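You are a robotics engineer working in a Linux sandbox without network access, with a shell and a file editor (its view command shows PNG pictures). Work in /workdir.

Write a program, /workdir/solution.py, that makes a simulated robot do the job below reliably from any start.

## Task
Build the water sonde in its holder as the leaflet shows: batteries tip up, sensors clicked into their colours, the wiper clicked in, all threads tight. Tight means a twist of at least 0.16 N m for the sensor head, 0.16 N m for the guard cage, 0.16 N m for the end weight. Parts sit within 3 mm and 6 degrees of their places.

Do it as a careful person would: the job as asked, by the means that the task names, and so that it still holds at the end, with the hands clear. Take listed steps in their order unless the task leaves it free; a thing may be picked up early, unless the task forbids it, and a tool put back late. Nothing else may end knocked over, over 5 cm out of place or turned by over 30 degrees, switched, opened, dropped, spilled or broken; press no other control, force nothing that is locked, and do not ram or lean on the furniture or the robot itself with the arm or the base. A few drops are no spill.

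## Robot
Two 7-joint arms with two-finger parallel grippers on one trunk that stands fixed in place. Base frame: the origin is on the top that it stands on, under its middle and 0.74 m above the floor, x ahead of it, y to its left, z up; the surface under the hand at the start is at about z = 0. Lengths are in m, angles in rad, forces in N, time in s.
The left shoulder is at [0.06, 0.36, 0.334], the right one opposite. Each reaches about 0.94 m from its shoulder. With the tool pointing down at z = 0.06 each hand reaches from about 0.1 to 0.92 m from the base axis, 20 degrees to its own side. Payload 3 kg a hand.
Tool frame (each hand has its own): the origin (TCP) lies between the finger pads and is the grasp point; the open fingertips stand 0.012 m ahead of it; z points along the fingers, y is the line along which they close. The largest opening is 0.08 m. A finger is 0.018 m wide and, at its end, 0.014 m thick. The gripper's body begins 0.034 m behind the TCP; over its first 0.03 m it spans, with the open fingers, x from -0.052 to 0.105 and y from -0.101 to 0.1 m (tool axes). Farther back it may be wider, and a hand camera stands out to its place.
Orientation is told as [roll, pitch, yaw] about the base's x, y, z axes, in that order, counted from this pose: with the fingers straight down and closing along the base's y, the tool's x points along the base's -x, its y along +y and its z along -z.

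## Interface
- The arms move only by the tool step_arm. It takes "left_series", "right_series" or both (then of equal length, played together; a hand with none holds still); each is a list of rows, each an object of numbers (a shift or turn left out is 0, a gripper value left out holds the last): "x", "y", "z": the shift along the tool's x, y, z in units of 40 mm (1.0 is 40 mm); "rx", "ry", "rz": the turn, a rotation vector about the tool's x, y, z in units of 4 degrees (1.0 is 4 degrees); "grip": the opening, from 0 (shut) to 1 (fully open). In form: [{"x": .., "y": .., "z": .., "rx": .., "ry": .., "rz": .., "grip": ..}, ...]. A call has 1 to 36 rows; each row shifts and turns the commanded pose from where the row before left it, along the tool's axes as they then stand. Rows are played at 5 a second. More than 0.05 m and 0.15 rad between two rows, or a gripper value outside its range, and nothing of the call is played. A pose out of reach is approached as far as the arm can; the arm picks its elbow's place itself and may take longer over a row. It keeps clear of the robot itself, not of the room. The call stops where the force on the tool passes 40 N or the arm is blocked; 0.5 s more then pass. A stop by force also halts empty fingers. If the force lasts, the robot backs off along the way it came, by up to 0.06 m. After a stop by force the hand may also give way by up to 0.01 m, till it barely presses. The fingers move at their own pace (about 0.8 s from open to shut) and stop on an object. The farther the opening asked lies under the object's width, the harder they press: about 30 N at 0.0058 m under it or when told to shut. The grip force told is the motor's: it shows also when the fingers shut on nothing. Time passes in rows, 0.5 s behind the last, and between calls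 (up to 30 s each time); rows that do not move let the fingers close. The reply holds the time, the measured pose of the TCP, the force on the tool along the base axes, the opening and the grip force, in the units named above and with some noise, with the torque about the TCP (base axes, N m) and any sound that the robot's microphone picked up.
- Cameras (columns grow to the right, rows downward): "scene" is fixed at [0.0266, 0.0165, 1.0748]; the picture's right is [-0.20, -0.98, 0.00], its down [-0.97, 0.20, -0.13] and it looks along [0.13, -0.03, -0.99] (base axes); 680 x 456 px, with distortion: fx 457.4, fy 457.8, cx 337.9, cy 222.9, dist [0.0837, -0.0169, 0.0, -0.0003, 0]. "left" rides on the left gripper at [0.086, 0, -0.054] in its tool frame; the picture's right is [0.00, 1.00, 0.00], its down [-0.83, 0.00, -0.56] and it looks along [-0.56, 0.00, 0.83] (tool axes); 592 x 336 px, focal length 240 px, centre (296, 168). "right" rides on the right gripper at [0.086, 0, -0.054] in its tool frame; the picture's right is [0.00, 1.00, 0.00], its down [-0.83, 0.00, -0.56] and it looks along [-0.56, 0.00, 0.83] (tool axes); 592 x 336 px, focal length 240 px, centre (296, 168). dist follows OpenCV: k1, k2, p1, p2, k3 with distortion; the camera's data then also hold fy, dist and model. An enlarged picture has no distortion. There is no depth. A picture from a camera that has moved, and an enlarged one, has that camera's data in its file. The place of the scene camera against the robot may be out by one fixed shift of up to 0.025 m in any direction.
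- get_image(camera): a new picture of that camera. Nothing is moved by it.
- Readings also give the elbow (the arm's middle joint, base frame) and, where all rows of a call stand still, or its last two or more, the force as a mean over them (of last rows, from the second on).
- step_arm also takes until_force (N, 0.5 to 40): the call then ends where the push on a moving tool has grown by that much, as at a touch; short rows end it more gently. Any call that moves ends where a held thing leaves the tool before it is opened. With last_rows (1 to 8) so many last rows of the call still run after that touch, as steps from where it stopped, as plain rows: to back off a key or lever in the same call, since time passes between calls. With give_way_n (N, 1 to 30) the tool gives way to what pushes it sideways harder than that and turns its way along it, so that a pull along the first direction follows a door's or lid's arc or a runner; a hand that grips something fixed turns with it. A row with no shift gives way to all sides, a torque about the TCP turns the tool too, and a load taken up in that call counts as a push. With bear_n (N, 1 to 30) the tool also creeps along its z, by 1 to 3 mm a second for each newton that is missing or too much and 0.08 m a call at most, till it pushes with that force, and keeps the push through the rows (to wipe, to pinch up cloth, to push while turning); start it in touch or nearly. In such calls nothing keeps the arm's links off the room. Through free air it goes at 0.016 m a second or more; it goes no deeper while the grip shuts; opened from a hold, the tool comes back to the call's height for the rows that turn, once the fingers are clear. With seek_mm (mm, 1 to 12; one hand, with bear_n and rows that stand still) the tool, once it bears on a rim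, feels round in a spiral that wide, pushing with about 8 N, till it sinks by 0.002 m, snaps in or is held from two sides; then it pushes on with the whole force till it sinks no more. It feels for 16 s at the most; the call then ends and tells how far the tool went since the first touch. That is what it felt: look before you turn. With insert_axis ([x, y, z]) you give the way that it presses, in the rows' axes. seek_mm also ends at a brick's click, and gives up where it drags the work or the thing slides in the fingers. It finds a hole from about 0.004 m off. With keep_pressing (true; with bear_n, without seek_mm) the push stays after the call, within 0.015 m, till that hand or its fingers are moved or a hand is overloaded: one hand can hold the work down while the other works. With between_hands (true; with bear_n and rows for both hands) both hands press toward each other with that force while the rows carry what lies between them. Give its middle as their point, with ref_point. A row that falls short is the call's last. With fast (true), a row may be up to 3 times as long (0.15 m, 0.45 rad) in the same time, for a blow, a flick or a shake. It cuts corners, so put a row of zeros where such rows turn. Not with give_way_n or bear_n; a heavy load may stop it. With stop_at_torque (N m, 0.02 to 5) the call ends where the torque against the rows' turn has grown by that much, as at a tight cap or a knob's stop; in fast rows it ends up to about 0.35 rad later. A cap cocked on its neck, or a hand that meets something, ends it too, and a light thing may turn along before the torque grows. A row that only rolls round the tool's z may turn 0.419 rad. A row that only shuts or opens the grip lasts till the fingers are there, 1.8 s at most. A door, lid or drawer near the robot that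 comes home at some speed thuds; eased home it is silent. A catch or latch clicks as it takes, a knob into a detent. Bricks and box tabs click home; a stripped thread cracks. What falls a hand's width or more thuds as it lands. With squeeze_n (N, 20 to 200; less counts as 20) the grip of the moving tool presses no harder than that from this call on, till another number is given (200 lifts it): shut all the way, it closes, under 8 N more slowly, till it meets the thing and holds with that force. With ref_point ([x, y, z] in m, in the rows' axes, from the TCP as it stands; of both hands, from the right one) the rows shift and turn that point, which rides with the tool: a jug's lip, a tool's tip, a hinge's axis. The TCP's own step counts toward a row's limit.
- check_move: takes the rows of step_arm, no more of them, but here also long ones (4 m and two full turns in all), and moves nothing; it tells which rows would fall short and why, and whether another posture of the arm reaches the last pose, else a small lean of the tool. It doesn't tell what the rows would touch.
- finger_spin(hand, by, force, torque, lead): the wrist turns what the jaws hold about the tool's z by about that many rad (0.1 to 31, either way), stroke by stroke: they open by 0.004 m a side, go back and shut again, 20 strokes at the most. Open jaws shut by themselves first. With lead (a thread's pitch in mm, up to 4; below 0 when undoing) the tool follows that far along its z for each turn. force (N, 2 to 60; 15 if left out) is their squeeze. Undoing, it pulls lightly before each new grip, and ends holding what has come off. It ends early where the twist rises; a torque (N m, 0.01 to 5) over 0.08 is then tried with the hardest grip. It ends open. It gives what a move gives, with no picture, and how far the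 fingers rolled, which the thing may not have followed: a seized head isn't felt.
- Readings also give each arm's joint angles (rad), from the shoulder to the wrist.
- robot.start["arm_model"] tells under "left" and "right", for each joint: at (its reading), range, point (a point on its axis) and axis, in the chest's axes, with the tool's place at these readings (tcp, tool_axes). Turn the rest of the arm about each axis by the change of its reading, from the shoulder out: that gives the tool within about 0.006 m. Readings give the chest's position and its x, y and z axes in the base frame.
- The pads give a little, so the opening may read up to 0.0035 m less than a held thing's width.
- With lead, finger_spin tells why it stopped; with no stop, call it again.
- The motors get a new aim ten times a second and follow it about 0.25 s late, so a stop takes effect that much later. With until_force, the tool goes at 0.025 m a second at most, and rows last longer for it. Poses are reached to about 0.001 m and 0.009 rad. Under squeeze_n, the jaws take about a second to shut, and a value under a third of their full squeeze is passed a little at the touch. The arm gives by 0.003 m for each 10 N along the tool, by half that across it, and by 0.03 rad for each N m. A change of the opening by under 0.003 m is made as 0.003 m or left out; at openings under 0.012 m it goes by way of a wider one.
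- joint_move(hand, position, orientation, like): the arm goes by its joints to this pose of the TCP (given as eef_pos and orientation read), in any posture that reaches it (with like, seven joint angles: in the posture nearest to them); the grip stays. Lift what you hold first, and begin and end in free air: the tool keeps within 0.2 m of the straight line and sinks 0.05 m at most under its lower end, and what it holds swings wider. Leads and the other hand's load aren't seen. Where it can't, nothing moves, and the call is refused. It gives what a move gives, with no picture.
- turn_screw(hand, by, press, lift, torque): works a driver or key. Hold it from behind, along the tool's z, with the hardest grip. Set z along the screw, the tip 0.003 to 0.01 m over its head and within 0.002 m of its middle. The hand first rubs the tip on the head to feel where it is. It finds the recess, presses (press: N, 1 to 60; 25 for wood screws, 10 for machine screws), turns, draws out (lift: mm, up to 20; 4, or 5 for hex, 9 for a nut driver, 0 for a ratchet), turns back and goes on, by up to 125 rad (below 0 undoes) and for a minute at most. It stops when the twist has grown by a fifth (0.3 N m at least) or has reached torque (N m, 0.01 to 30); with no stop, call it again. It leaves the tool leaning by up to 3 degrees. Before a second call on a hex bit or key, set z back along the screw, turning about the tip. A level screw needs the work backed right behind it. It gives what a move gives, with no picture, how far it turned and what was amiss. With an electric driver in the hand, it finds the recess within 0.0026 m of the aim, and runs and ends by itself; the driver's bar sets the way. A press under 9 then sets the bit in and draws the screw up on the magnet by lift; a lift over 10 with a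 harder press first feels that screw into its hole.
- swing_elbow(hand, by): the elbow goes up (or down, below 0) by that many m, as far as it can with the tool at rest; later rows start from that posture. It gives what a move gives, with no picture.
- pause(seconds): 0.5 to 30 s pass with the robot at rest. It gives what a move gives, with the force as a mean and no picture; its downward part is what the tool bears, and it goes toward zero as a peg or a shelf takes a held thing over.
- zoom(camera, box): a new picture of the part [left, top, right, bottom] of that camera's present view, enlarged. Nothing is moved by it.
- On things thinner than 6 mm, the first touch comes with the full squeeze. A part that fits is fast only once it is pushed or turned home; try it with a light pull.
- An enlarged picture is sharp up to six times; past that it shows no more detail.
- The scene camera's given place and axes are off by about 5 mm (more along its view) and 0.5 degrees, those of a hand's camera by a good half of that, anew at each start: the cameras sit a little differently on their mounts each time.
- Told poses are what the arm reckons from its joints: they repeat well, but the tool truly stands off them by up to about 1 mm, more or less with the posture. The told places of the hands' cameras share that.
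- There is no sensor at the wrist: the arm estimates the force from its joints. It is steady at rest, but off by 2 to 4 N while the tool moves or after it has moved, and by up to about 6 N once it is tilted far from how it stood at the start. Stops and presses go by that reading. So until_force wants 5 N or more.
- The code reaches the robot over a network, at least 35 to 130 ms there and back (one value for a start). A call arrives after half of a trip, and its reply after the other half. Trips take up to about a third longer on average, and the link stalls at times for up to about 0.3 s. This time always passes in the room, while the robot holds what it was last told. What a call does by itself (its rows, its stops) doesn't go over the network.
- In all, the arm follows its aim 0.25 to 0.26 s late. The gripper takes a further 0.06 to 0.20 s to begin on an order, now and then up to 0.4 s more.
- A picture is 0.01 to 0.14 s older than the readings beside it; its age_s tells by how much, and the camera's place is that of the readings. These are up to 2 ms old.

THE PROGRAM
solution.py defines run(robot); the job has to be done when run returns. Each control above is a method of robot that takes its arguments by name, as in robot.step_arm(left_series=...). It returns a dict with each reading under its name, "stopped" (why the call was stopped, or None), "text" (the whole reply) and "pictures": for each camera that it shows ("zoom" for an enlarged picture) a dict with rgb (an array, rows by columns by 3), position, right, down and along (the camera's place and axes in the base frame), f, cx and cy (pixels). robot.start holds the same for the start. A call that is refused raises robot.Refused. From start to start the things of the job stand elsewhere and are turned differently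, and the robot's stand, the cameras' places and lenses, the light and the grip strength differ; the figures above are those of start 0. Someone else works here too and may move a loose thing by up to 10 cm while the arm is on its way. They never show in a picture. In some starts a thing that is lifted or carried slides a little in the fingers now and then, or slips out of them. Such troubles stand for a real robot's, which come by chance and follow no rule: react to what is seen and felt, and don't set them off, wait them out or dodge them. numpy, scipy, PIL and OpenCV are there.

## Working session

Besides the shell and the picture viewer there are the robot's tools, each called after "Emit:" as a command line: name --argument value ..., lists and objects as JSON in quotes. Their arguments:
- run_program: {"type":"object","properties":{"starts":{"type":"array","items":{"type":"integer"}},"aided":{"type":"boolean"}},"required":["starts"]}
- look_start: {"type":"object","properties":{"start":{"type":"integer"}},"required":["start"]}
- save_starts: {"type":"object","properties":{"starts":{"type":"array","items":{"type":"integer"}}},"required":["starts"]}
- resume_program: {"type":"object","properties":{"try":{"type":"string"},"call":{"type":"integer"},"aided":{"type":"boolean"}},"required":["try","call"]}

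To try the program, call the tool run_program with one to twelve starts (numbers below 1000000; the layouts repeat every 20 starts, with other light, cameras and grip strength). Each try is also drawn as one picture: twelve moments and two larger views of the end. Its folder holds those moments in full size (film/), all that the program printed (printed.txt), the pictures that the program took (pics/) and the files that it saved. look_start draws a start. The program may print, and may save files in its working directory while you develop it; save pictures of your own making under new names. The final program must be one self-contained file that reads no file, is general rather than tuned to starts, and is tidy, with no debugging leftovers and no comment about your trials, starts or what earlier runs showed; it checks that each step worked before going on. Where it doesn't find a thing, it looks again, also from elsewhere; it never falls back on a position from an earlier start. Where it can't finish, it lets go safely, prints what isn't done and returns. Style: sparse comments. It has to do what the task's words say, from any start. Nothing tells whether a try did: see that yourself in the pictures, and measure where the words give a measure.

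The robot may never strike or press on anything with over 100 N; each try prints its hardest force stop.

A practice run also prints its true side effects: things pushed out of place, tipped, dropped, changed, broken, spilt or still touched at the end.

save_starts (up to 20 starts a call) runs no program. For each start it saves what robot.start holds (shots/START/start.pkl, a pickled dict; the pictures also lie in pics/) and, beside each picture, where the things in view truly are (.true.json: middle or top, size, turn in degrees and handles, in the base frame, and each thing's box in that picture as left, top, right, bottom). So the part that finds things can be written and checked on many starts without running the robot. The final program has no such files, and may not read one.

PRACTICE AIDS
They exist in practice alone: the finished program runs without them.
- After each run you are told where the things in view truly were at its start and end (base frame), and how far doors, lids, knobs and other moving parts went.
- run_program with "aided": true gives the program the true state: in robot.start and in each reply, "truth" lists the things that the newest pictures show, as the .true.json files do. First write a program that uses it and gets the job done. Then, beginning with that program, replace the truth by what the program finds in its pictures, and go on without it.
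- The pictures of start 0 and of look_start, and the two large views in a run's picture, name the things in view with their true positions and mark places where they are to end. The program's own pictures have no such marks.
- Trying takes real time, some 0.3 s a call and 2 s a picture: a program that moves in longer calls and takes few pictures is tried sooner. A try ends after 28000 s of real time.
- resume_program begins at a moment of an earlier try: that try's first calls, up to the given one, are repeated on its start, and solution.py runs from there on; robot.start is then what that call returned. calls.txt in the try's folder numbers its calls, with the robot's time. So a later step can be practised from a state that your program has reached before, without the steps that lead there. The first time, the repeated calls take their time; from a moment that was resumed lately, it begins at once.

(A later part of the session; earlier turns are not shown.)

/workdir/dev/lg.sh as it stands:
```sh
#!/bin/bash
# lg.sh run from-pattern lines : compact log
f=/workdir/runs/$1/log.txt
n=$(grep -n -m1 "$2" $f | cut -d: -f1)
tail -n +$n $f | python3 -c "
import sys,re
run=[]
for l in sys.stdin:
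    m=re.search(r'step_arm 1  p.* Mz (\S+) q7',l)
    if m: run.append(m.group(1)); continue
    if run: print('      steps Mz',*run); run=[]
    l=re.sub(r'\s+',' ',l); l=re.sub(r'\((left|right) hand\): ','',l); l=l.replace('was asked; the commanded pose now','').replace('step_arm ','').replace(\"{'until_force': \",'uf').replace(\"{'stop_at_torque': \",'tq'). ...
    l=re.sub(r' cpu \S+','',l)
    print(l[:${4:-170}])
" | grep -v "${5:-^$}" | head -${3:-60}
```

```bash
cd /workdir && cat src/e_world.py src/f_bench.py
```

```text
# ---------------------------------------------------------------- the things on the table

TABLE_MIDDLE, TABLE_HALF = np.array([0.42, 0.0]), np.array([0.41, 0.68])
FOUND, SURE = 0.5, 0.62
NEARBY = 0.025


@dataclass(eq=False)
class Thing:
    name: str
    kind: Kind
    carrier: "Thing" = None  # what it is built onto
    seats: tuple = ()        # its possible places in the carrier's frame, in mm
    joint: str = "push"      # or "click" or "thread"
    pose: Pose = None        # None while it is not found
    hold: Pose = None        # its pose in the tool's frame while a hand has it
    seat: Pose = None        # the seat that it was put in
    lost_at: np.ndarray = None
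    upset: bool = False      # it may have fallen over
    misfit: bool = False     # it is in its seat, but has to come out again
    turned: bool = False     # its thread has been worked on since it was put in
    built: bool = False

    def lose(self, upset=False):
        self.lost_at, self.upset = self.middle, self.upset or upset
        self.pose, self.seat, self.misfit = None, None, False

    @property
    def offsets(self):
        """How far from its axis the TCP may hold it, so that the fingers miss its neighbours in the sonde."""
        return (0.003, -0.003) if norm(self.seats[0][:2]) > 0 else (0.0,)

    @property
    def middle(self):
        return self.pose(self.kind.middle)

    @property
    def skin(self):
        return self.pose(self.kind.skin)


def spins(kind, period):
    count = max(1, int(np.ceil(period * kind.size / (2 * kind.step))))
    return [turn(Z * period * k / count) for k in range(count)]


def standing(kind, floor=0.0, end=1):
    r = np.eye(3) if end > 0 else turn(X * np.pi)
    return [Pose(Z * (floor + (end < 0) * kind.length), spin @ r) for spin in spins(kind, kind.period)]


def lying(kind, floor=0.0):
    if not kind.lying:
        return []
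    low, high = np.array(kind.lying) * MM
    r = turn(X * np.arccos((high - low) / kind.length))
    return [Pose(Z * (floor + low), spin @ r) for spin in spins(kind, 2 * np.pi)]


def cued(view, kind, places, height):
    """The places round which the kind's cue colour shows."""
    cue = np.uint8(view.odds[LOOKS[kind.cue]].reshape(view.hidden.shape) > 128) & (1 - view.hidden)
    apart = cv2.distanceTransform(1 - cv2.morphologyEx(cue, cv2.MORPH_OPEN, np.ones((3, 3), np.uint8)), cv2.DIST_L2, 3)
    spots = places * [1, 1, 0] + Z * height
    depth = view.eye.local(spots)[:, 2]
    return places[(apart.ravel()[view.cells(spots)[:, 0]] * depth / view.f < 0.7 * kind.size) & (depth > 0.03)
                  & (abs(view.project(spots) - view.size / 2) < view.size / 2).all(1)]


def find_leaflet(views):
    """The leaflet's face, by the line that it draws on the mat with its foot and its flanks."""
    front = np.outer(np.linspace(-0.2, 0.2, 20), Y)
    flanks = np.array([[0, y, z] for y in (-0.21, 0.21) for z in np.linspace(0.01, 0.1, 8)]) @ LEAFLET_LEAN.T
    rim, outward = np.vstack([front, flanks]), np.vstack([np.tile(-X, (20, 1)), np.sign(flanks) * Y * 2])
    mats = [np.where(view.hidden.ravel(), np.nan, view.odds[LOOKS["mat"]] / np.float32(255)) for view in views]
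    pose, score = upright(np.append(TABLE_MIDDLE, 0)), 0.0
    for reach, step, yaws in ((0.55, 0.014, np.arange(-0.36, 0.37, 0.06)), (0.024, 0.004, np.arange(-0.06, 0.061, 0.015))):
        places, fits = grid_round(pose.p, reach, step), []
        for r in (turn(Z * yaw) @ pose.r for yaw in yaws):
            steps = [mat[view.cells(places, (rim + step * outward) @ r.T)] - mat[view.cells(places, (rim - step * outward) @ r.T)]
                     for view, mat in zip(views, mats)]
            scores = np.nan_to_num(np.fmax.reduce(steps)).mean(1)
            fits.append((scores.max(), Pose(places[scores.argmax()], r)))
        score, pose = max(fits, key=lambda fit: fit[0])
    return score, Pose(pose.p, pose.r @ LEAFLET_LEAN)


class World:
    """What is known of the table."""

    def __init__(self):
        self.leaflet, self.holder = Thing("leaflet", LEAFLET), Thing("holder", HOLDER)
        self.blocks = [Thing("block", BLOCKS[1]) for _ in range(2)]
        self.housing = Thing("battery housing", HOUSING, self.holder, [8 * Z])
        self.capsule = Thing("drying capsule", CAPSULE, self.housing, [40 * Z])
        self.batteries = [Thing("battery", BATTERY, self.housing, CELL_HOLES + 40 * Z) for _ in CELL_HOLES]
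        self.head = Thing("sensor head", HEAD, self.housing, [62.4 * Z], "thread")
        self.sensors = [Thing(colour + " sensor", kind, self.head, [hole + 46.9 * Z], "click")
                        for colour, kind, hole in zip(SENSOR_COLOURS, SENSORS, SENSOR_HOLES)]
        self.wiper = Thing("wiper", WIPER, self.head, [46.9 * Z], "click")
        self.cage = Thing("guard cage", CAGE, self.head, [46.6 * Z], "thread")
        self.weight = Thing("end weight", WEIGHT, self.cage, [90.8 * Z], "thread")
        self.steps = [[self.housing], [self.capsule], self.batteries, [self.head], self.sensors, [self.wiper], [self.cage], [self.weight]]
        self.parts = sum(self.steps, [])
        self.things = [self.leaflet, self.holder, *self.blocks, self.head, self.housing, self.cage, self.weight,
                       self.capsule, *self.sensors, *self.batteries, self.wiper]

    def placed(self, but=()):
        return [t for t in self.things if t.pose is not None and t.hold is None and t not in but]

    def sonde(self):
        return [self.holder] + [part for part in self.parts if part.seat is not None]

    def loose(self):
        """The parts that rest on the bare table."""
        return [part for part in self.placed(self.sonde()) if part in self.parts and not self.block_under(part.middle)]

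    def free_seats(self, part):
        taken = [other.seat.p for other in self.sonde() if other.kind is part.kind and other is not part]
        return [seat * MM for seat in part.seats if all(norm(seat * MM - p) > MM for p in taken)]

    def expect_in_seat(self, part):
        """A part that was lost right over a seat is taken to be in it, which is felt for next."""
        for point in self.free_seats(part):
            if part.pose is None and norm((part.carrier.pose(point) - part.lost_at)[:2]) < 0.008:
                part.seat, part.turned = Pose(point), False
                part.pose = part.carrier.pose @ Pose([*point[:2], part.carrier.kind.length])

    def shift(self, thing, pose):
        """Corrects a thing's pose, and those of all that is built onto it."""
        change, thing.pose = pose @ thing.pose.inverse(), pose
        for part in self.sonde():
            if part.carrier is thing:
                self.shift(part, change @ part.pose)

    @contextmanager
    def at_turn_of(self, part):
        """Within this, things stand as they will when it is the part's turn."""
        earlier = [(other, other.pose) for other in self.parts[:self.parts.index(part)] if other.seat is None]
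        for other, _ in earlier:
            other.seat = Pose(self.free_seats(other)[0])
            other.pose = other.carrier.pose @ other.seat
        try:
            yield
        finally:
            for other, pose in earlier:
                other.seat, other.pose = None, pose

    def block_under(self, point):
        return next((b for b in self.blocks if b.pose is not None and self.covers(b, point[None])[0]), None)

    @staticmethod
    def covers(support, places):
        return (abs(support.pose.local(places))[:, :2] < support.kind.bodies[0].half[:2]).all(1)

    def hide(self, view, things):
        for thing in things:
            if thing not in self.blocks:
                view.hide(thing.skin[::2], 0.002)

    def find(self, view, thing, middle, reach, anyhow=True):
        """The best fit (score, pose) of a thing within reach of a point: resting as it usually does, or anyhow."""
        kind = thing.kind
        places = grid_round(middle * [1, 1, 0], reach, kind.step)
        places = places[(abs(places[:, :2] - TABLE_MIDDLE) < TABLE_HALF).all(1)]
        rests = []
        for block in (b for b in self.blocks if b.pose is not None and b is not thing):
            over, top = self.covers(block, places), block.kind.length
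            if kind is CAPSULE or kind in SENSORS:
                rests.append((standing(kind, HOLE_FLOOR), places[over], top))
            if kind.lying and kind.size < 0.06:
                rests.append((lying(kind, top), places[over], top))
            places = places[~over]
        rests += [(standing(kind, 0.0, end), places, -1) for end in kind.stands] + [(lying(kind), places, -1)]
        alike = reach > 0.05 and kind in (WIPER, CAGE, WEIGHT)
        bare = view.without([b.skin for b in self.blocks if b.pose is not None]) if alike else view
        fits = [(0.0, None)]
        for poses, places, cut in rests:
            if poses and len(places) and (anyhow or self.usual(kind, poses[0], cut)):
                seen = bare if cut < 0 else view
                places = cued(seen, kind, places, poses[0](kind.middle)[2]) if reach > NEARBY else places
                fits += search(seen, kind, poses, places, kind.step, cut) if len(places) else []
        return max(fits, key=lambda fit: fit[0])

    @staticmethod
    def usual(kind, pose, cut):
        return abs(pose.axis[2]) < 0.5 and cut < 0 if kind in (WIPER, CAGE) else pose.axis[2] > 0.5

    def best(self, views, thing, middle=None, reach=0.7, anyhow=True):
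        """The best fit (score, pose) in any of the views. The usual rests come first unless the thing was upset."""
        if thing is self.leaflet:
            return find_leaflet(views)
        for every in [True] if thing.upset else [False, True][:1 + anyhow]:
            score, pose = max((self.find(view, thing, view.eye.p if middle is None else middle, reach, every) for view in views),
                              key=lambda fit: fit[0])
            if score > SURE:
                break
        return score, pose

    def spot(self, views, things):
        """Looks over whole views for these things. Returns those that are missing or in doubt."""
        for thing in things:
            thing.pose = None
        views, doubtful = [view.without([]) for view in views], []
        for view in views:
            self.hide(view, self.placed())
        for anyhow, least in ((False, SURE), (True, FOUND)):
            for thing in (t for t in self.things if t in things and t.pose is None):
                score, pose = self.best(views, thing, anyhow=anyhow)
                if anyhow and (score < SURE or not thing.upset):
                    doubtful.append(thing)
                if score > least:
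                    thing.pose = pose
                    for view in views:
                        self.hide(view, [thing])
                    if thing is self.capsule and (block := self.block_under(thing.middle)):
                        block.kind = BLOCKS[0]
        return doubtful

    def points(self, but=()):
        """Points on all that stands on the table, on the shelf room behind the leaflet and on the wall."""
        if self.leaflet.pose is None:
            return Box((400, -600, 0), (900, 600, 280), "any").skin(0.03)
        foot = upright(self.leaflet.pose.p, self.leaflet.pose.yaw)
        back = foot(Pose([0.193, 0, 0], LEAFLET_LEAN.T)(LEAFLET.skin[::4]))
        behind = skin_of([Box((130, -700, 0), (240, 700, 140), "any"), Box((240, -900, 0), (240, 900, 900), "any")], 0.03)
        return np.vstack([back, behind + X * foot.p[0]] + [thing.skin for thing in self.placed(but)])


# ---------------------------------------------------------------- moving about and looking

PARK = np.array([-2.1, -0.35, 0.0, 2.05, 0.0, 1.44, -0.8])
POST_SKIN = skin_of(POST, 0.01)
# Places of a hand's camera for a view of the table: x, y toward the hand's own side, z, and the hand's yaw.
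LOOKOUTS = [(0.3, 0.27, 0.65, 0.0), (0.45, 0.05, 0.55, np.pi), (0.35, 0.52, 0.55, 0.0), (0.45, 0.35, 0.55, np.pi / 2)]
TILES = [(left, top, left + 240, top + 136) for left in (58, 294) for top in (0, 132)]


def viewpoint(point, yaw, height):
    """A pose with the fingers down at that height, from which the hand's camera has the point well in view."""
    pose = from_above([point[0], point[1], height], yaw)
    return pose.moved(pose.r[:, 0] * (0.53 * (height + 0.054 - point[2]) - 0.086))


def fit_mount(world, views):
    """The holder's pose, and the error that these views of it share."""
    fits = [(view, *world.find(view, world.holder, world.holder.middle, 0.03)) for view in views]
    fits = [(view, pose) for view, score, pose in fits if score > FOUND]
    if len(fits) < 3:
        raise Trouble("the holder was not seen from enough sides")
    rates = np.vstack([np.hstack([np.eye(2), -view.eye.r[:2]]) for view, _ in fits])
    solution = np.linalg.lstsq(rates, np.hstack([pose.p[:2] for _, pose in fits]), rcond=0.05)[0]
    shift = Pose(solution[2:])
    for view in views:
        view.eye = view.eye @ shift
    pose = Pose(np.append(solution[:2], 0), fits[0][1].r)
    pose, share, mount = fit_edges(views, HOLDER, pose, [3, 3, 0, 0, 0, 3], reach=4, mount_slack=[4] * 3 + [0.6] * 3)
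    if share < 0.45:
        raise Trouble("the views of the holder disagree")
    return pose, shift @ mount


class Bench:
    """The two arms at the table."""

    def __init__(self, robot):
        self.link, self.world = Link(robot), World()
        self.arms = self.link.arms

    def other(self, arm):
        return self.arms[1 - self.arms.index(arm)]

    def obstacles(self, arm, other_q=None, but=()):
        return Obstacles(arm.chain, np.vstack([POST_SKIN, self.other(arm).skin(other_q), self.world.points(but)]))

    def travel(self, arm, q):
        """Takes the arm to a posture, round whatever is in the way."""
        blocked = []
        while len(blocked) < 3 and (way := self.obstacles(arm).route(arm.q, q, arm.width, arm.load, blocked)):
            try:
                for step in way:
                    arm.swing_to(step)
                self.link.call("pause", seconds=0.5)
                return
            except Blocked as block:
                blocked.append(block.posture)
        arm.dead_ends.append((q, [0.3] * 4 + [np.inf] * 3))
        raise Trouble(f"the {arm.name} arm finds no way")

    @staticmethod
    def parked(arm):
        return norm(arm.pose.p - arm.chain.pose(PARK).p) < 0.03

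    def park(self, arm):
        if not self.parked(arm):
            self.travel(arm, PARK)

    def visit(self, arm, poses):
        """Goes to the handiest of these poses in free air. Returns whether one could be reached."""
        q, _ = arm.chain.postures(poses)
        if len(q):
            q = q[self.obstacles(arm).slack(q, arm.width, arm.load) > 0.015]
        if len(q):
            self.travel(arm, q[(arm.chain.strain(q) + 0.2 * abs(q - arm.q).max(1)).argmin()])
        return len(q) > 0

    def overview(self, arm, lookout):
        """A view of the table from a lookout, or None."""
        x, y, z, yaw = lookout
        eye = np.array([x, y * np.sign(arm.chain.shoulder[1]), z])
        axes = [from_above(eye, yaw + aside).r @ turn(Y * np.radians(20)) for aside in (0.0, 0.15, -0.15)]
        if not self.visit(arm, [Pose(eye - r @ self.link.mounts[arm.name].p, r) for r in axes]):
            return None
        view = table_view([arm.zoom(box) for box in TILES])
        for solid in POST[:3]:
            view.hide(solid.skin(1.0))
        for each in self.arms:
            view.hide(ARM_BASE[0].skin(1.0) + each.chain.shoulder * [1, 1, 0])
        return view

    def calibrate(self, arm):
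        """Finds how the hand's camera sits on its mount, from views of the holder on all sides."""
        holder, views = self.world.holder, []
        for yaw, height in ((-np.pi, 0.24), (-np.pi, 0.14), (-np.pi / 2, 0.14), (0, 0.14), (0, 0.24), (np.pi / 2, 0.24)):
            if self.visit(arm, [viewpoint(holder.middle, yaw + aside, height) for aside in (0, 0.3, -0.3)]):
                views.append(arm.look(holder.skin))
                views[-1].screens += [(t.kind.bodies, t.pose) for t in self.world.placed([holder])]
        holder.pose, mount = fit_mount(self.world, views)
        arm.mount = arm.mount @ mount

    def survey(self, things, rounds=1):
        """Looks over the table for these things, from at least so many lookouts and from more while one is in doubt."""
        views = []
        for number, lookout in enumerate(LOOKOUTS, 1):
            for arm in self.arms:
                with suppress(Trouble):
                    if self.world.leaflet.pose is not None:
                        self.park(self.other(arm))
                    views += filter(None, [self.overview(arm, lookout)])
            if views and number >= min(rounds, len(LOOKOUTS)):
                things = self.world.spot(views, things)
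                if not things or number > 1 and all(thing.pose is not None for thing in things):
                    return

    def search(self, part, rounds):
        """Finds a part that is not where it was: first near that place, then anywhere."""
        world = self.world
        for yaw in (0, np.pi / 2, -np.pi / 2)[:2 * (part.lost_at is not None)]:
            arm = self.arms[int(part.lost_at[1] < 0)]
            self.park(self.other(arm))
            middle = part.lost_at * [1, 1, 0]
            if self.visit(arm, [viewpoint(middle, yaw + aside, 0.33) for aside in (0, 0.5, -0.5, np.pi)]):
                view = arm.look(middle + circle(8) * 0.15)
                view.hide(POST[0].skin(1.0))
                world.hide(view, world.placed())
                score, pose = world.best([view], part, middle, 0.14)
                if score > SURE:
                    part.pose = pose
                    return
        self.survey(world.blocks + [other for other in world.parts if other.seat is None], rounds)
        if part.pose is None:
            raise Trouble(f"the {part.name} is nowhere to be seen")
```

```bash
cd /workdir && cat src/c_vision.py && cat dev/f14.py && cat src/b_shapes.py
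```

```text
# ---------------------------------------------------------------- pictures

# Mean and spread of red - green, blue - green and brightness, on a logit scale and counted from the mat's.
PALETTE = {"mat": ((0.0, 0.0, -0.1), (0.085, 0.075, 0.6)),
           "black": ((0.39, 0.36, -1.7), (0.14, 0.14, 0.65)),
           "grey": ((0.39, 0.31, 0.55), (0.11, 0.12, 0.7)),
           "blue": ((-0.35, 1.15, -1.1), (0.3, 0.35, 0.8)),
           "green": ((-0.68, -0.48, -1.1), (0.3, 0.25, 0.8)),
           "red": ((1.8, 0.29, -0.8), (0.55, 0.14, 0.8)),
           "yellow": ((0.58, -1.05, 0.0), (0.14, 0.5, 0.9)),
           "orange": ((1.35, -0.8, 0.05), (0.35, 0.35, 0.9))}
LOOKS = {**{name: k for k, name in enumerate(PALETTE)}, "white": 2, "plain": len(PALETTE), "any": -1}
UNSURE = 0.25


class View:
    """A picture without distortion, with the place of its camera."""

    def __init__(self, rgb, eye, f, centre):
        self.rgb, self.eye, self.f, self.centre = rgb, eye, f, np.array(centre, float)
        self.size = np.array(rgb.shape[1::-1])
        self.hidden = np.zeros(rgb.shape[:2], np.uint8)
        self.hidden[[0, -1]] = self.hidden[:, [0, -1]] = 1
        self.screens = []

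    @classmethod
    def of(cls, picture):
        axes = Rotation.from_matrix(np.array([picture["right"], picture["down"], picture["along"]]).T)
        return cls(picture["rgb"], Pose(picture["position"], axes.as_matrix()), picture["f"],
                   (picture["cx"] - 0.5, picture["cy"] - 0.5))

    def project(self, points):
        seen = self.eye.local(points)
        return seen[..., :2] / np.maximum(seen[..., 2:], 1e-3) * self.f + self.centre

    def rays(self, pixels):
        return np.insert((pixels - self.centre) / self.f, 2, 1, -1) @ self.eye.r.T

    def cells(self, places, offsets=np.zeros((1, 3))):
        """The flat index of the pixel on which each offset from each place falls."""
        x, y, z = np.float32(self.eye.local(places).T)[:, :, None] + np.float32((offsets @ self.eye.r).T)[:, None]
        scale = np.float32(self.f) / np.maximum(z, np.float32(1e-3))
        column, row = (np.clip(a * scale + np.float32(c + 0.5), 0, np.float32(n - 1)).astype(np.int32)
                       for a, c, n in zip((x, y), self.centre, self.size))
        return row * np.int32(self.size[0]) + column

    def hide(self, points, grow=0.0):
        """Leave the outline of these points out of later searches."""
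        points = points[self.eye.local(points)[:, 2] > 0.01]
        if len(points) > 2:
            hull = cv2.convexHull(np.clip(self.project(points), -9000, 9000).astype(np.int32))
            cv2.fillConvexPoly(self.hidden, hull, 1)
            width = 2 * grow * self.f / self.eye.local(points)[:, 2].mean()
            cv2.polylines(self.hidden, [hull], True, 1, max(1, int(width)))

    def without(self, outlines):
        """A twin of the view in which these are hidden as well."""
        twin = copy.copy(self)
        twin.odds, twin.tones, twin.hidden = self.odds, self.tones, self.hidden.copy()
        for points in outlines:
            twin.hide(points, 0.002)
        return twin

    @cached_property
    def tones(self):
        rgb = cv2.GaussianBlur(self.rgb.astype(np.float32), (0, 0), 0.8)
        return np.log((rgb + 15) / (285 - rgb))

    @cached_property
    def odds(self):
        """For each pixel, how likely each of the looks is, from 0 to 255."""
        red, green, blue = self.tones.reshape(-1, 3).T
        marks = np.stack([red - green, blue - green, (red + green + blue) / 3])
        some = marks[:, ::23][:, self.hidden.ravel()[::23] == 0]
        mat = some[:, (some[0] < -0.15) & (some[1] < 0) & (abs(some[0] + some[1] + 0.85) < 0.45)]
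        marks -= np.float32(np.median(mat, 1) if mat.size > 0.03 * some.size else [-0.39, -0.32, np.median(marks[2])])[:, None]
        fits = np.empty((len(PALETTE) + 1, marks.shape[1]), np.float32)
        for fit, (mean, spread) in zip(fits, PALETTE.values()):
            near = 1 / (1 + sum(((mark - m) / s) ** 2 for mark, m, s in zip(marks, mean, spread)) / 6)
            fit[:] = near * (near * near) ** 2
        fits[-1] = fits[LOOKS["black"]] + fits[LOOKS["grey"]]
        fits *= 255 / fits[:-1].sum(0)
        return fits.astype(np.uint8)


def table_view(tiles):
    """Joins pictures from one place into a view straight down, at a millimetre a pixel on the table."""
    eye, size = Pose(tiles[0].eye.p, np.array([-Y, -X, -Z]).T), (1100, 900)
    whole = View(np.zeros((size[1], size[0], 3), np.uint8), eye, eye.p[2] / MM, (550, 860 - eye.p[0] / MM))
    whole.hidden[:] = 1
    corners = np.float32([[0, 0], [1, 0], [1, 1], [0, 1]]) * np.float32(size)
    for tile in tiles:
        warp = cv2.getPerspectiveTransform(np.float32(tile.project(eye.p + whole.rays(corners))), corners)
        inside = cv2.warpPerspective(1 - tile.hidden, warp, size, flags=cv2.INTER_NEAREST) > 0
        whole.rgb[inside] = cv2.warpPerspective(tile.rgb, warp, size)[inside]
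        whole.hidden[inside] = 0
    whole.hidden[[0, -1]] = whole.hidden[:, [0, -1]] = 1
    return whole


# ---------------------------------------------------------------- finding things by their colours

class Stencil:
    """Sample points of a thing as one view would show it: their colours, and pairs that straddle its edges.

    What lies under the height cut is taken as hidden.
    """

    def __init__(self, view, kind, pose, step, cut):
        pixels = view.project(pose(kind.skin[::3]))
        pitch = step * view.f / max(view.eye.local(pose(kind.middle))[2], 0.03)
        low, high = pixels.min(0) - 3 * pitch, pixels.max(0) + 3 * pitch
        pitch = max(pitch, (high - low).max() / 110)
        grid = np.stack(np.meshgrid(*[np.arange(a, b, pitch) for a, b in zip(low, high)]), -1)
        rays = view.rays(grid.reshape(-1, 2))
        depth, index = cast(kind.solids, pose.local(view.eye.p), rays @ pose.r)
        index[view.eye.p[2] + rays[:, 2] * depth < cut] = -1
        looks = np.array([LOOKS[s.colour] for s in kind.solids] + [-2])[index]
        rng = np.random.default_rng(0)

        def points(cells, at):
            return view.eye.p + rays[cells] * depth[at, None] - pose.p

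        self.groups = []
        for look in np.unique(looks[looks >= 0]):
            cells = rng.permutation(np.flatnonzero(looks == look))
            self.groups.append((look, points(cells[:36], cells[:36]), (len(cells) / (looks >= 0).sum()) ** 0.7))
        number = np.arange(len(looks)).reshape(grid.shape[:2])
        a = np.concatenate([number[2:].ravel(), number[:, 2:].ravel()])
        b = np.concatenate([number[:-2].ravel(), number[:, :-2].ravel()])
        a, b = np.where(looks[a] > looks[b], [a, b], [b, a])
        straddle = rng.permutation(np.flatnonzero((looks[a] >= 0) & (looks[a] != looks[b])))[:60]
        self.pairs = points(a[straddle], a[straddle]), points(b[straddle], a[straddle])
        self.around = (2 * self.pairs[1] - self.pairs[0])[index[b[straddle]] < 0]
        self.ground = [LOOKS["mat"]] + [LOOKS["plain"]] * (cut > 0)

    def scores(self, view, places, quick=False):
        """How well the thing fits at each place, from 0 to 1. A quick look skips places that lack a main colour."""
        hidden, tones = view.hidden.ravel(), view.tones.reshape(-1, 3)
        result, live = np.zeros(len(places)), np.arange(len(places))
        if not self.groups or len(self.pairs[0]) == 0:
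            return result
        for count, least in ((5, 0.15), (16, 0.3)) if quick else ():
            for look, points, weight in self.groups:
                if weight > 0.3:
                    live = live[view.odds[look][view.cells(places[live], points[:count])].mean(1) > 255 * least]
        places, logs = places[live], 0.0
        for look, points, weight in self.groups:
            cells = view.cells(places, points)
            logs += weight * np.log(np.where(hidden[cells], UNSURE, view.odds[look][cells] / 255).mean(1) + 0.02)
        colour = np.exp(logs / sum(weight for _, _, weight in self.groups))
        inner, outer = (view.cells(places, points) for points in self.pairs)
        change = abs(tones[inner] - tones[outer])
        contrast = np.minimum(np.maximum(np.maximum(change[..., 0], change[..., 1]), change[..., 2]) / 0.35, 1) ** 2
        contrast = np.where(hidden[inner] | hidden[outer], UNSURE, contrast).mean(1) + 0.02
        around = view.cells(places, self.around)
        ground = np.where(hidden[around], 0.6, sum(view.odds[look][around] / 255 for look in self.ground))
        result[live] = (colour * contrast) ** 0.6 * ((ground.sum(1) + 1) / (around.shape[1] + 1)) ** 0.35
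        return result


def grid_round(middle, reach, step):
    line = np.arange(-np.ceil(reach / step), np.ceil(reach / step) + 1) * step
    grid = np.stack(np.broadcast_arrays(line[:, None], line, 0.0), -1).reshape(-1, 3)
    return middle + grid[np.linalg.norm(grid, axis=1) <= reach + step / 2]


def search(view, kind, poses, places, step, cut=-1.0, count=3):
    """The best fits as (score, pose): each pose is tried with its middle over each of the places."""
    far = max(norm(view.eye.p - places.mean(0)), 0.1)
    patches = np.unique(np.round((places[:, :2] - places[:, :2].mean(0)) / (0.3 * far)), axis=0, return_inverse=True)[1].ravel()
    found = []
    for patch in range(patches.max() + 1):
        here = places[patches == patch]
        for pose in poses:
            feet = (here - pose.r @ kind.middle) * [1, 1, 0] + Z * pose.p[2]
            scores = Stencil(view, kind, Pose(feet.mean(0), pose.r), step * 0.6, cut).scores(view, feet, quick=True)
            for _ in range(min(count, 3)):
                best = scores.argmax()
                if scores[best] > 0.2:
                    found.append((scores[best], Pose(feet[best], pose.r)))
                scores[np.linalg.norm(feet - feet[best], axis=1) < 3 * step] = 0
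    chosen = []
    for score, pose in sorted(found, key=lambda fit: -fit[0]):
        twins = [p for p in chosen if norm(p(kind.middle) - pose(kind.middle)) < 3 * step and angle(p.axis, pose.axis) < 1]
        if not twins and len(chosen) < count:
            chosen.append(pose)
    return sorted((polish(view, kind, pose, step, cut) for pose in chosen), key=lambda fit: -fit[0])


def polish(view, kind, pose, step, cut):
    turns = kind.period > 0 or abs(pose.axis[2]) < 0.9
    score = 0.0
    for part in (0.5, 0.25):
        fits = []
        for yaw in np.array([-1, 0, 1] if turns else [0]) * min(0.3, 1.2 * step / kind.size) * part:
            tried = pose.turned(turn(Z * yaw), pose(kind.middle))
            feet = grid_round(tried.p, 2.3 * step * part, step * part)
            scores = Stencil(view, kind, tried, min(step * 0.45, 0.0025), cut).scores(view, feet)
            fits.append((scores.max(), Pose(feet[scores.argmax()], tried.r)))
        score, pose = max(fits, key=lambda fit: fit[0])
    return score, pose


# ---------------------------------------------------------------- measuring things by their edges

def outline(view, kind, pose):
    """Edge points of the thing that the view shows, in the thing's frame, and their directions."""
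    eye = pose.local(view.eye.p)
    edges = [solid.edges(eye) for solid in kind.solids if solid.sharp]
    points, along = (np.vstack(part) for part in zip(*edges))
    seen = cast(kind.bodies, eye, points - eye, 0.25 * MM)[0] >= 1
    for solids, place in view.screens:
        seen &= cast(solids, place.local(view.eye.p), (pose(points) - view.eye.p) @ place.r, -0.7 * MM)[0] >= 1
    pixels = view.project(pose(points))
    seen &= ((pixels > 5) & (pixels < view.size - 6)).all(1)
    return points[seen], along[seen]


def colour_match(view, kind, pose, pixels, normals, spots):
    """How well each spot would do as the edge, by the colours that the thing has on either side of it."""
    match, looks = 1.0, np.array([LOOKS[solid.colour] for solid in kind.solids] + [-1])
    for side in (-2.0 * normals, 2.0 * normals):
        look = looks[cast(kind.solids, pose.local(view.eye.p), view.rays(pixels + side) @ pose.r)[1], None]
        x, y = np.moveaxis(np.clip(np.round(spots + side[:, None]), 0, view.size - 1).astype(int), 2, 0)
        match = match * np.where(look < 0, 1, np.clip(view.odds[look, y * view.size[0] + x] / 150, 0.03, 1))
    return match


def edge_offsets(view, kind, pose, points, along, reach):
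    """For each point: the edge's normal in the picture (per mm), how far off the edge is (mm), and its weight."""
    pixels = view.project(pose(points))
    scale = view.f * MM / view.eye.local(pose(points))[:, 2]
    normals = unit(view.project(pose(points + 1e-4 * along)) - pixels)[:, ::-1] * [1, -1]
    span = np.ceil(reach * scale.mean())
    steps = np.arange(-span - 1.5, span + 2, 0.5)
    spots = (pixels[:, None] + steps[:, None] * normals[:, None]).astype(np.float32)
    profile = cv2.remap(view.tones, spots[..., 0], spots[..., 1], cv2.INTER_LINEAR, borderMode=cv2.BORDER_REPLICATE)
    slope = np.linalg.norm(profile[:, 2:] - profile[:, :-2], axis=2)
    peaks = (slope[:, 1:-1] >= slope[:, :-2]) & (slope[:, 1:-1] >= slope[:, 2:])
    peaks = peaks * colour_match(view, kind, pose, pixels, normals, spots[:, 2:-2])
    k = (peaks * slope[:, 1:-1] * np.exp(-0.5 * (steps[2:-2] / span) ** 2)).argmax(1) + 1
    i = np.arange(len(k))
    before, top, after = slope[i, k - 1], slope[i, k], slope[i, k + 1]
    offsets = steps[k + 1] + 0.25 * (before - after) / np.minimum(before - 2 * top + after, -1e-6)
    return normals / scale[:, None], offsets / scale, peaks[i, k - 1] * np.minimum(top / 0.16, 1) ** 2


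def fit_edges(views, kind, pose, slack, frame=None, reach=3.0, mount_slack=None):
    """Fits a thing's edges; slack tells how far it may shift (mm) and turn (degrees) along the frame's axes.

    Returns the pose, the share of its edges that were found there and, with mount_slack, the cameras' common error.
    """
    slack = np.concatenate([slack, np.zeros(6) if mount_slack is None else mount_slack]) * np.repeat([MM, np.pi / 180] * 2, 3)
    free = np.flatnonzero(slack)
    eyes, state, share = [view.eye for view in views], np.zeros(12), 0.0
    frame = frame or Pose(pose(kind.middle))

    def apply(x):
        for view, eye in zip(views, eyes):
            view.eye = eye @ Pose(x[6:9], turn(x[9:]))
        return pose.turned(turn(frame.r @ x[3:6]), frame.p).moved(frame.r @ x[:3])

    for span in (reach, reach * 0.7, max(reach * 0.4, 1.0), 0.8, 0.6, 0.6):
        rows, offsets, weights = [], [], []
        for view in views:
            placed = apply(state)
            points, along = outline(view, kind, placed)
            if len(points) > 3:
                pixels = view.project(placed(points))
                normals, offset, weight = edge_offsets(view, kind, placed, points, along, span)
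                shifts = [view.project(apply(state + 1e-3 * slack * np.eye(12)[k])(points)) - pixels for k in free]
                rows.append((np.array(shifts) * normals).sum(2).T / 1e-3)
                offsets.append(offset)
                weights.append(weight)
        if not rows:
            break
        rows, offsets, weights, change = np.vstack(rows), np.hstack(offsets), np.hstack(weights), np.zeros(len(free))
        for _ in range(6):
            w = weights / (1 + ((offsets - rows @ change) / (0.3 * span)) ** 2) ** 2 / 0.5 ** 2
            change = np.linalg.solve(rows.T @ (rows * w[:, None]) + np.eye(len(free)),
                                     rows.T @ (w * offsets) - state[free] / slack[free])
        state[free] += change * slack[free]
        share = float((np.sqrt(weights) * np.exp(-((offsets - rows @ change) / 0.6) ** 2)).mean())
    return apply(state), share, Pose(state[6:9], turn(state[9:]))
exec(open('/workdir/dev/fits.py').read())
run=sys.argv[1]; want=[int(a) for a in sys.argv[2:]]; ims=[]
for r in records(run):
    if r['pic'] in want and 'tool' not in r:
        want.remove(r['pic'])
        v=views_of(r)[0]; im=v.rgb[...,::-1].copy(); draw(im,v,KN[r['kind']],Pose(*r['after'])); ims+=[im,classes(v)]
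sheet(ims,2,1.0)


# ---------------------------------------------------------------- shapes

class Drum:
    """A cylinder along z, in mm. With no height it is a mark on a face."""

    def __init__(self, low, high, radius, colour, at=(0, 0, 0), sharp=True):
        self.mark, self.colour, self.sharp = high == low, colour, sharp
        self.centre = np.array([at[0], at[1], (low + high) / 2]) * MM
        self.half = np.array([radius, radius, (high - low) / 2 + (0.1 / radius if self.mark else 0)]) * MM

    def span(self, eye, rays, shrink):
        """Where each ray enters and leaves."""
        eye, (radius, _, half) = eye - self.centre, self.half - shrink
        a = rays[:, 0] ** 2 + rays[:, 1] ** 2
        b = rays[:, :2] @ eye[:2]
        square = b * b - a * (eye[:2] @ eye[:2] - radius ** 2)
        root = np.sqrt(np.maximum(square, 0))
        middle, spread = -eye[2] / rays[:, 2], half / abs(rays[:, 2])
        return np.maximum((-b - root) / a, middle - spread), np.minimum((-b + root) / a, middle + spread)

    def edges(self, eye):
        """Points on the rims and flanks as seen from the eye, and the edges' directions."""
        eye, (radius, _, half) = eye - self.centre, self.half
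        bearing = np.arctan2(eye[1], eye[0])
        ring = circle(int(np.clip(radius / MM * 3, 16, 48)), bearing)
        points = [ring * radius + Z * z for z in ([half] if self.mark else [-half, half])]
        along = [np.cross(Z, ring)] * len(points)
        if not self.mark:
            heights = np.linspace(-half, half, int(np.clip(half / MM, 6, 16)))[1:-1, None] * Z
            for side in (-1, 1):
                flank = circle(1, bearing + side * np.arccos(min(1, radius / max(norm(eye[:2]), 1e-9))))
                points.append(flank * radius + heights)
                along.append(np.tile(Z, (len(heights), 1)))
        return np.vstack(points) + self.centre, np.vstack(along)

    def skin(self, step):
        radius, _, half = self.half
        points = [circle(int(max(8, 6.3 * radius / step))) * radius + Z * z for z in spaced(-half, half, step)]
        for r in spaced(0, radius, step)[:-1]:
            points += [circle(1 + int(6.3 * r / step)) * r + Z * z for z in (-half, half)]
        return np.vstack(points) + self.centre


class Box:
    """A box between two corners, in mm."""
    mark = False

    def __init__(self, low, high, colour, sharp=True):
        self.centre = (np.array(low) + high) / 2 * MM
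        self.half = abs(np.array(high) - low) / 2 * MM
        self.colour, self.sharp = colour, sharp

    def span(self, eye, rays, shrink):
        middle, spread = (self.centre - eye) / rays, (self.half - shrink) / abs(rays)
        return (middle - spread).max(1), (middle + spread).min(1)

    def edges(self, eye):
        points, along = [], []
        for k, direction in enumerate(np.eye(3)):
            run = np.linspace(-0.75, 0.75, int(np.clip(self.half[k] / MM / 2, 2, 14)))[:, None] * direction
            for corner in itertools.product((-1.0, 1.0), repeat=2):
                points.append(self.centre + self.half * (np.insert(corner, k, 0) + run))
                along.append(np.tile(direction, (len(run), 1)))
        return np.vstack(points), np.vstack(along)

    def skin(self, step):
        points = np.stack(np.meshgrid(*[spaced(-h, h, step) for h in self.half]), -1).reshape(-1, 3)
        return points[(abs(points) > self.half - 1e-9).any(1)] + self.centre


def spaced(low, high, step):
    return np.linspace(low, high, 1 + int(np.ceil(abs(high - low) / step)))


def cast(solids, eye, rays, shrink=0.0):
    """How far each ray gets, and the index of the solid that it meets (-1 for none)."""
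    rays = np.where(abs(rays) < 1e-9, 1e-9, rays)
    depth, index = np.full(len(rays), np.inf), np.full(len(rays), -1)
    for k, solid in enumerate(solids):
        near, far = solid.span(eye, rays, shrink)
        hit = (near < far) & (near > 0) & (near < depth)
        depth[hit], index[hit] = near[hit], k
    return depth, index


@dataclass(eq=False)
class Kind:
    """A sort of thing. Its frame stands in its foot, with z along it. Figures in mm."""
    solids: list
    length: float
    cue: str                 # the colour that a search starts from
    period: float = 0.0      # turn about z after which it looks the same; 0: round
    grip: float = 0.0        # where the TCP is when it is held from its top
    sides: tuple = ()        # where it can be held when it lies
    lying: tuple = ()        # heights of its axis at foot and top when it lies
    stands: tuple = (1,)     # 1: it can stand on its foot, -1: on its top

    def __post_init__(self):
        self.length, self.grip = self.length * MM, self.grip * MM
        self.bodies = [s for s in self.solids if not s.mark]
        self.skin = np.vstack([s.skin(0.006 if s.half.max() < 0.045 else 0.01) for s in self.bodies])
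        self.middle, self.slim = Z * self.length / 2, self.width(0, self.length) < 0.02
        self.size = float(np.linalg.norm(self.skin - self.middle, axis=1).max())
        self.step = float(np.clip(max(min(s.half[:2].max() for s in self.bodies[:2]) / 4.5, self.size / 18), 0.003, 0.009))

    def width(self, low, high):
        """The largest diameter between two heights."""
        drums = [s for s in self.bodies if isinstance(s, Drum)]
        return 2 * max([s.half[0] for s in drums if abs(s.centre[2] - (low + high) / 2) < s.half[2] + abs(high - low) / 2],
                       default=0.0)


def sensor(colour, length):
    solids = [Drum(1, 12, 3.7, "any"), Drum(12, 28, 6.05, "plain"), Drum(28, length, 6.05, colour),
              Drum(length, length, 3.3, "any", sharp=False)]
    return Kind(solids, length, colour, grip=length - 4, sides=(20,), lying=(6, 6), stands=())


SENSOR_COLOURS = ("red", "yellow", "green", "white")
CELL_HOLES, SENSOR_HOLES, RINGS = circle(4) * 15.4, circle(4) * 16.6, 59.3

HOLDER = Kind([Box((-49.1, -59.8, 0), (49.1, 59.8, 9.5), "grey")]
              + [Box((s * 26, -33.15, 9.5), (s * 33.15, 33.15, 20.85), "black") for s in (-1, 1)]
              + [Box((-33.15, s * 26, 9.5), (33.15, s * 33.15, 20.85), "black") for s in (-1, 1)], 21, "grey", np.pi)
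HOUSING = Kind([Box((-24.15, -24.15, 0), (24.15, 24.15, 14.4), "black"), Drum(14.4, 62.7, 29, "blue"),
                Drum(62.7, 74, 25.75, "black"), Drum(74, 74, 4.55, "black")]
               + [Drum(74, 74, 7.3, "black", at) for at in CELL_HOLES],
               74, "blue", np.pi / 2, grip=54, sides=(28,), lying=(29, 29), stands=(1, -1))
CAPSULE = Kind([Drum(0, 52, 4.2, "orange"), Drum(52, 61.2, 7.2, "orange")],
               61, "orange", grip=61, sides=(16,), lying=(4, 7.3), stands=(-1,))
BATTERY = Kind([Drum(0, 36.5, 7, "green"), Drum(36.5, 49.5, 7, "white")],
               50, "green", grip=48, sides=(11,), lying=(7, 7), stands=(1, -1))
HEAD = Kind([Drum(0, 46.6, 29, "blue"), Drum(46.6, 58, 25.6, "black")]
            + [Drum(RINGS, RINGS, 8, colour, at) for at, colour in zip(SENSOR_HOLES, SENSOR_COLOURS)]
            + [Drum(RINGS, RINGS, 5, "black", at) for at in SENSOR_HOLES],
            58, "blue", 2 * np.pi, grip=40, sides=(12,), lying=(29, 29), stands=(1, -1))
SENSORS = [sensor(colour, length) for colour, length in zip(SENSOR_COLOURS, (53, 61, 69, 77))]
WIPER = Kind([Drum(0, 11, 3.76, "white"), Drum(11, 82, 5.08, "white"), Drum(82, 94, 6.7, "black"),
              Box((-22, -2.5, 82), (22, 2.5, 86), "black")] + [Box((s * 10, -2, 78), (s * 21, 2, 82), "yellow") for s in (-1, 1)],
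             94, "black", np.pi, grip=95, sides=(40, 25, 55, 70, 12), lying=(4.8, 7), stands=(-1,))
CAGE = Kind([Drum(0, 18, 29, "black"), Drum(18, 80.5, 29, "any", sharp=False), Drum(80.5, 98.5, 29, "black")],
            98.5, "black", grip=94, sides=(10,), lying=(29, 29))
WEIGHT = Kind([Drum(0, 7.7, 25.5, "any"), Drum(7.7, 17.7, 29.2, "any"), Drum(17.7, 17.7, 27, "white", sharp=False)],
              20, "white", grip=21.5, sides=(-5,), stands=(1, -1))
BLOCKS = [Kind([Box((-68, -48, 0), (68, 48, top), "any"), Box((-68, -48, top), (68, 48, top + 0.1), "plain", sharp=False)],
               top, "plain", np.pi) for top in (23, 29)]
HOLE_FLOOR = 5 * MM
LEAFLET = Kind([Box((0, -220, 0), (1, 220, 282), "white")], 282, "white")
LEAFLET_LEAN = turn(Y * np.radians(20))
```

```bash
cd /workdir && dev/lg.sh 036_start213 "build white sensor" 70 200; ls runs/036_start201/pics | sed -n 60,100p
```

```text
[436 814s] build white sensor 
[436 814s] plan_pick white sensor right end [300.7 154.9 78. ] yaw 150 cost 0.32 q [ 1.1 0.3 -0. 2.1 -0. 0.7 -1.5](0.003, (0, 0, 0), 0.02) 
[445 835s] best white sensor 0.63 [300.9 137.5 29. ] up 0 
[445 835s] fit 70 turbidity sensor 0.36 moved [0.1 1.8 0. ] err [103.9 352.7 -15. ] tilt 90.0/0 yaw -177/-70 
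[445 835s] plan_pick white sensor right end [299.7 159.2 36.1] yaw 93 cost 1.25 q [ 1.1 0.4 0. 2.1 -0. 0.6 -0.5](0.0, (0, 0, 0), 0.02) 
[448 848s] best white sensor 0.63 [296.5 229.7 29. ] up 0 
[448 848s] fit 71 turbidity sensor 0.37 moved [-0.8 0.5 0. ] err [101.6 366.6 -15. ] tilt 90.0/0 yaw 3/-70 
[448 848s] plan_pick white sensor right end [295.8 210.1 36.1] yaw -87 cost 1.48 q [ 0.7 0.5 0.5 2. -0.4 0.7 -3.3](0.0, (0, 0, 0), 0.02) 
[451 863s] best white sensor 0.62 [297.8 150.9 29. ] up 0 
[451 863s] fit 72 turbidity sensor 0.37 moved [0.1 0.1 0. ] err [101.7 364.5 -15. ] tilt 90.0/0 yaw -178/-70 
[451 863s] !! TROUBLE in fetch : the white sensor keeps moving 
[451 863s] plan_pick white sensor right end [297.5 171. 36.1] yaw 92 cost 1.30 q [ 1.1 0.4 0. 2.1 -0. 0.6 -0.5](0.0, (0, 0, 0), 0.02) 
[454 878s] best white sensor 0.61 [294.2 246.7 29. ] up 0 
[454 878s] fit 73 turbidity sensor 0.35 moved [0.1 0.1 0. ] err [101.1 383.4 -15. ] tilt 90.0/0 yaw 3/-70 
[454 878s] plan_pick white sensor right end [295.3 226.8 36.1] yaw -87 cost 1.48 q [ 0.7 0.6 0.5 1.9 -0.4 0.8 -3.3](0.0, (0, 0, 0), 0.02) 
[457 893s] best white sensor 0.63 [298.1 162.4 29. ] up 0 
[457 893s] fit 74 turbidity sensor 0.35 moved [ 0.1 -0.8 0. ] err [101.2 375. -15. ] tilt 90.0/0 yaw -178/-70 
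[457 893s] plan_pick white sensor right end [297. 181.5 36.1] yaw 92 cost 1.30 q [ 1.2 0.4 0. 2.1 -0. 0.7 -0.5](0.0, (0, 0, 0), 0.02) 
[460 908s] best white sensor 0.66 [298.9 138.3 29. ] up 0 
[460 908s] fit 75 turbidity sensor 0.37 moved [-0.3 -0.6 0. ] err [102.4 351.1 -15. ] tilt 90.0/0 yaw -177/-70 
[460 908s] !! TROUBLE in fetch : the white sensor keeps moving 
[460 908s] plan_pick white sensor right end [298.2 157.6 36.1] yaw 93 cost 1.22 q [ 1.1 0.4 0. 2.1 -0. 0.6 -0.5](0.0, (0, 0, 0), 0.02) 
[463 920s] best white sensor 0.64 [317.1 157.2 29. ] up 0 
[463 920s] fit 76 turbidity sensor 0.44 moved [-0.9 -0.5 0. ] err [ 82.8 331.1 -15. ] tilt 90.0/0 yaw -87/-70 
[463 920s] plan_pick white sensor right end [296.2 156.9 36.1] yaw -177 cost 1.26 q [ 1.1 0.4 -0. 2.2 -0. 0.6 -2. ](0.0, (0, 0, 0), 0.02) 
[466 932s] best white sensor 0.61 [295.9 160. 29. ] up 0 
[466 932s] fit 77 turbidity sensor 0.29 moved [0.8 0.3 0. ] err [ 63.3 332.9 -15. ] tilt 90.0/0 yaw -88/-70 
[466 932s] plan_pick white sensor right end [276.8 158.7 36.1] yaw -178 cost 1.22 q [ 1.2 0.3 -0. 2.2 -0. 0.6 -2. ](0.0, (0, 0, 0), 0.02) 
[469 942s] best white sensor 0.64 [295.2 159.5 29. ] up 0 
[469 942s] fit 78 turbidity sensor 0.29 moved [0.4 0.7 0. ] err [ 62.2 332.8 -15. ] tilt 90.0/0 yaw -87/-70 
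[472 950s] !! TROUBLE in fetch : the fingers missed the white sensor 
[474 953s] find_on_thread white sensor 
[474 953s] search white sensor 
[482 971s] best white sensor 0.70 [296.2 298.3 29. ] up 0 
[482 971s] plan_pick white sensor right end [296.2 278.3 36.1] yaw -90 cost 1.48 q [ 0.8 0.7 0.5 1.7 -0.4 0.9 -3.3](0.0, (0, 0, 0), 0.02) 
[490 998s] best white sensor 0.69 [297.8 221.5 29. ] up 0 
[490 998s] fit 80 turbidity sensor 0.37 moved [-0.1 -0.2 0. ] err [ 98.9 434.6 -15. ] tilt 90.0/0 yaw -177/-70 
[490 998s] plan_pick white sensor right end [294.8 241.2 36.1] yaw 93 cost 1.30 q [ 1.2 0.5 0. 1.8 -0. 0.8 -0.4](0.0, (0, 0, 0), 0.02) 
[493 1012s] best white sensor 0.68 [310.7 276.7 29. ] up 0 
[493 1012s] fit 81 turbidity sensor 0.48 moved [-0.1 -0.5 0. ] err [ 77.1 450.6 -15. ] tilt 90.0/0 yaw -87/-70 
[493 1012s] plan_pick white sensor right end [290.5 276.5 36.1] yaw -177 cost 1.26 q [ 1.2 0.6 -0. 1.7 0. 0.8 -2. ](0.0, (0, 0, 0), 0.02) 
[496 1021s] best white sensor 0.72 [294.3 301.3 29. ] up 0 
[496 1021s] fit 82 turbidity sensor 0.41 moved [-0.2 -0.6 0. ] err [100.8 437.2 -15. ] tilt 90.0/0 yaw 3/-70 
[496 1021s] !! TROUBLE in fetch : the white sensor keeps moving 
[496 1021s] plan_pick white sensor right end [295. 280.7 36.1] yaw -87 cost 1.44 q [ 0.8 0.7 0.5 1.7 -0.4 0.9 -3.3](0.0, (0, 0, 0), 0.02) 
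[499 1033s] best white sensor 0.71 [292.7 305.2 29. ] up 0 
[499 1033s] fit 83 turbidity sensor 0.37 moved [-0.1 0.5 0. ] err [ 98.4 442.3 -15. ] tilt 90.0/0 yaw 3/-70 
[502 1040s] !! TROUBLE in fetch : the fingers missed the white sensor 
[504 1044s] find_on_thread white sensor 
[504 1044s] search white sensor 
[512 1061s] best white sensor 0.77 [294.8 300.5 29. ] up 0 
[512 1061s] plan_pick white sensor right end [295.3 280.5 36.1] yaw -89 cost 1.48 q [ 0.8 0.7 0.5 1.7 -0.4 0.9 -3.3](0.0, (0, 0, 0), 0.02) 
[520 1086s] best white sensor 0.67 [294.2 305. 29. ] up 0 
[520 1086s] fit 85 turbidity sensor 0.37 moved [-0.7 1. 0. ] err [ 98.4 442.5 -15. ] tilt 90.0/0 yaw 3/-70 
[523 1094s] !! TROUBLE in fetch : the fingers missed the white sensor 
[525 1097s] find_on_thread white sensor 
[525 1097s] search white sensor 
[533 1114s] best white sensor 0.74 [295.6 295.5 29. ] up 0 
[533 1114s] plan_pick white sensor right end [296. 275.5 36.1] yaw -89 cost 1.48 q [ 0.8 0.7 0.5 1.7 -0.4 0.9 -3.3](0.0, (0, 0, 0), 0.02) 
[541 1140s] best white sensor 0.68 [292.6 304.5 29. ] up 0 
[541 1140s] fit 87 turbidity sensor 0.39 moved [0. 1.3 0. ] err [ 98.5 442.3 -15. ] tilt 90.0/0 yaw 3/-70 
[544 1148s] !! TROUBLE in fetch : the fingers missed the white sensor 
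[546 1151s] find_on_thread white sensor 
[546 1151s] search white sensor 
[554 1168s] best white sensor 0.76 [299.4 211.6 29. ] up 0 
[554 1168s] plan_pick white sensor right end [297.9 231.6 36.1] yaw 94 cost 1.31 q [ 1.2 0.5 0. 1.9 -0. 0.7 -0.5](0.0, (0, 0, 0), 0.02) 
[562 1192s] best white sensor 0.69 [295.4 203.3 29. ] up 0 
[562 1192s] fit 89 turbidity sensor 0.32 moved [ 0.5 -0.3 0. ] err [ 99.7 416.5 -15. ] tilt 90.0/0 yaw -177/-70 
[565 1200s] !! TROUBLE in fetch : the fingers missed the white sensor 
[567 1203s] find_on_thread white sensor 
091_zoom.png
092_zoom.json
092_zoom.png
101_zoom.json
101_zoom.png
102_zoom.json
102_zoom.png
103_zoom.json
103_zoom.png
104_zoom.json
104_zoom.png
113_zoom.json
113_zoom.png
114_zoom.json
114_zoom.png
115_zoom.json
115_zoom.png
116_zoom.json
116_zoom.png
120_zoom.json
120_zoom.png
128_zoom.json
128_zoom.png
131_zoom.json
131_zoom.png
136_zoom.json
136_zoom.png
151_zoom.json
151_zoom.png
159_zoom.json
159_zoom.png
162_zoom.json
162_zoom.png
177_zoom.json
177_zoom.png
186_zoom.json
186_zoom.png
189_zoom.json
189_zoom.png
206_zoom.json
206_zoom.png
```

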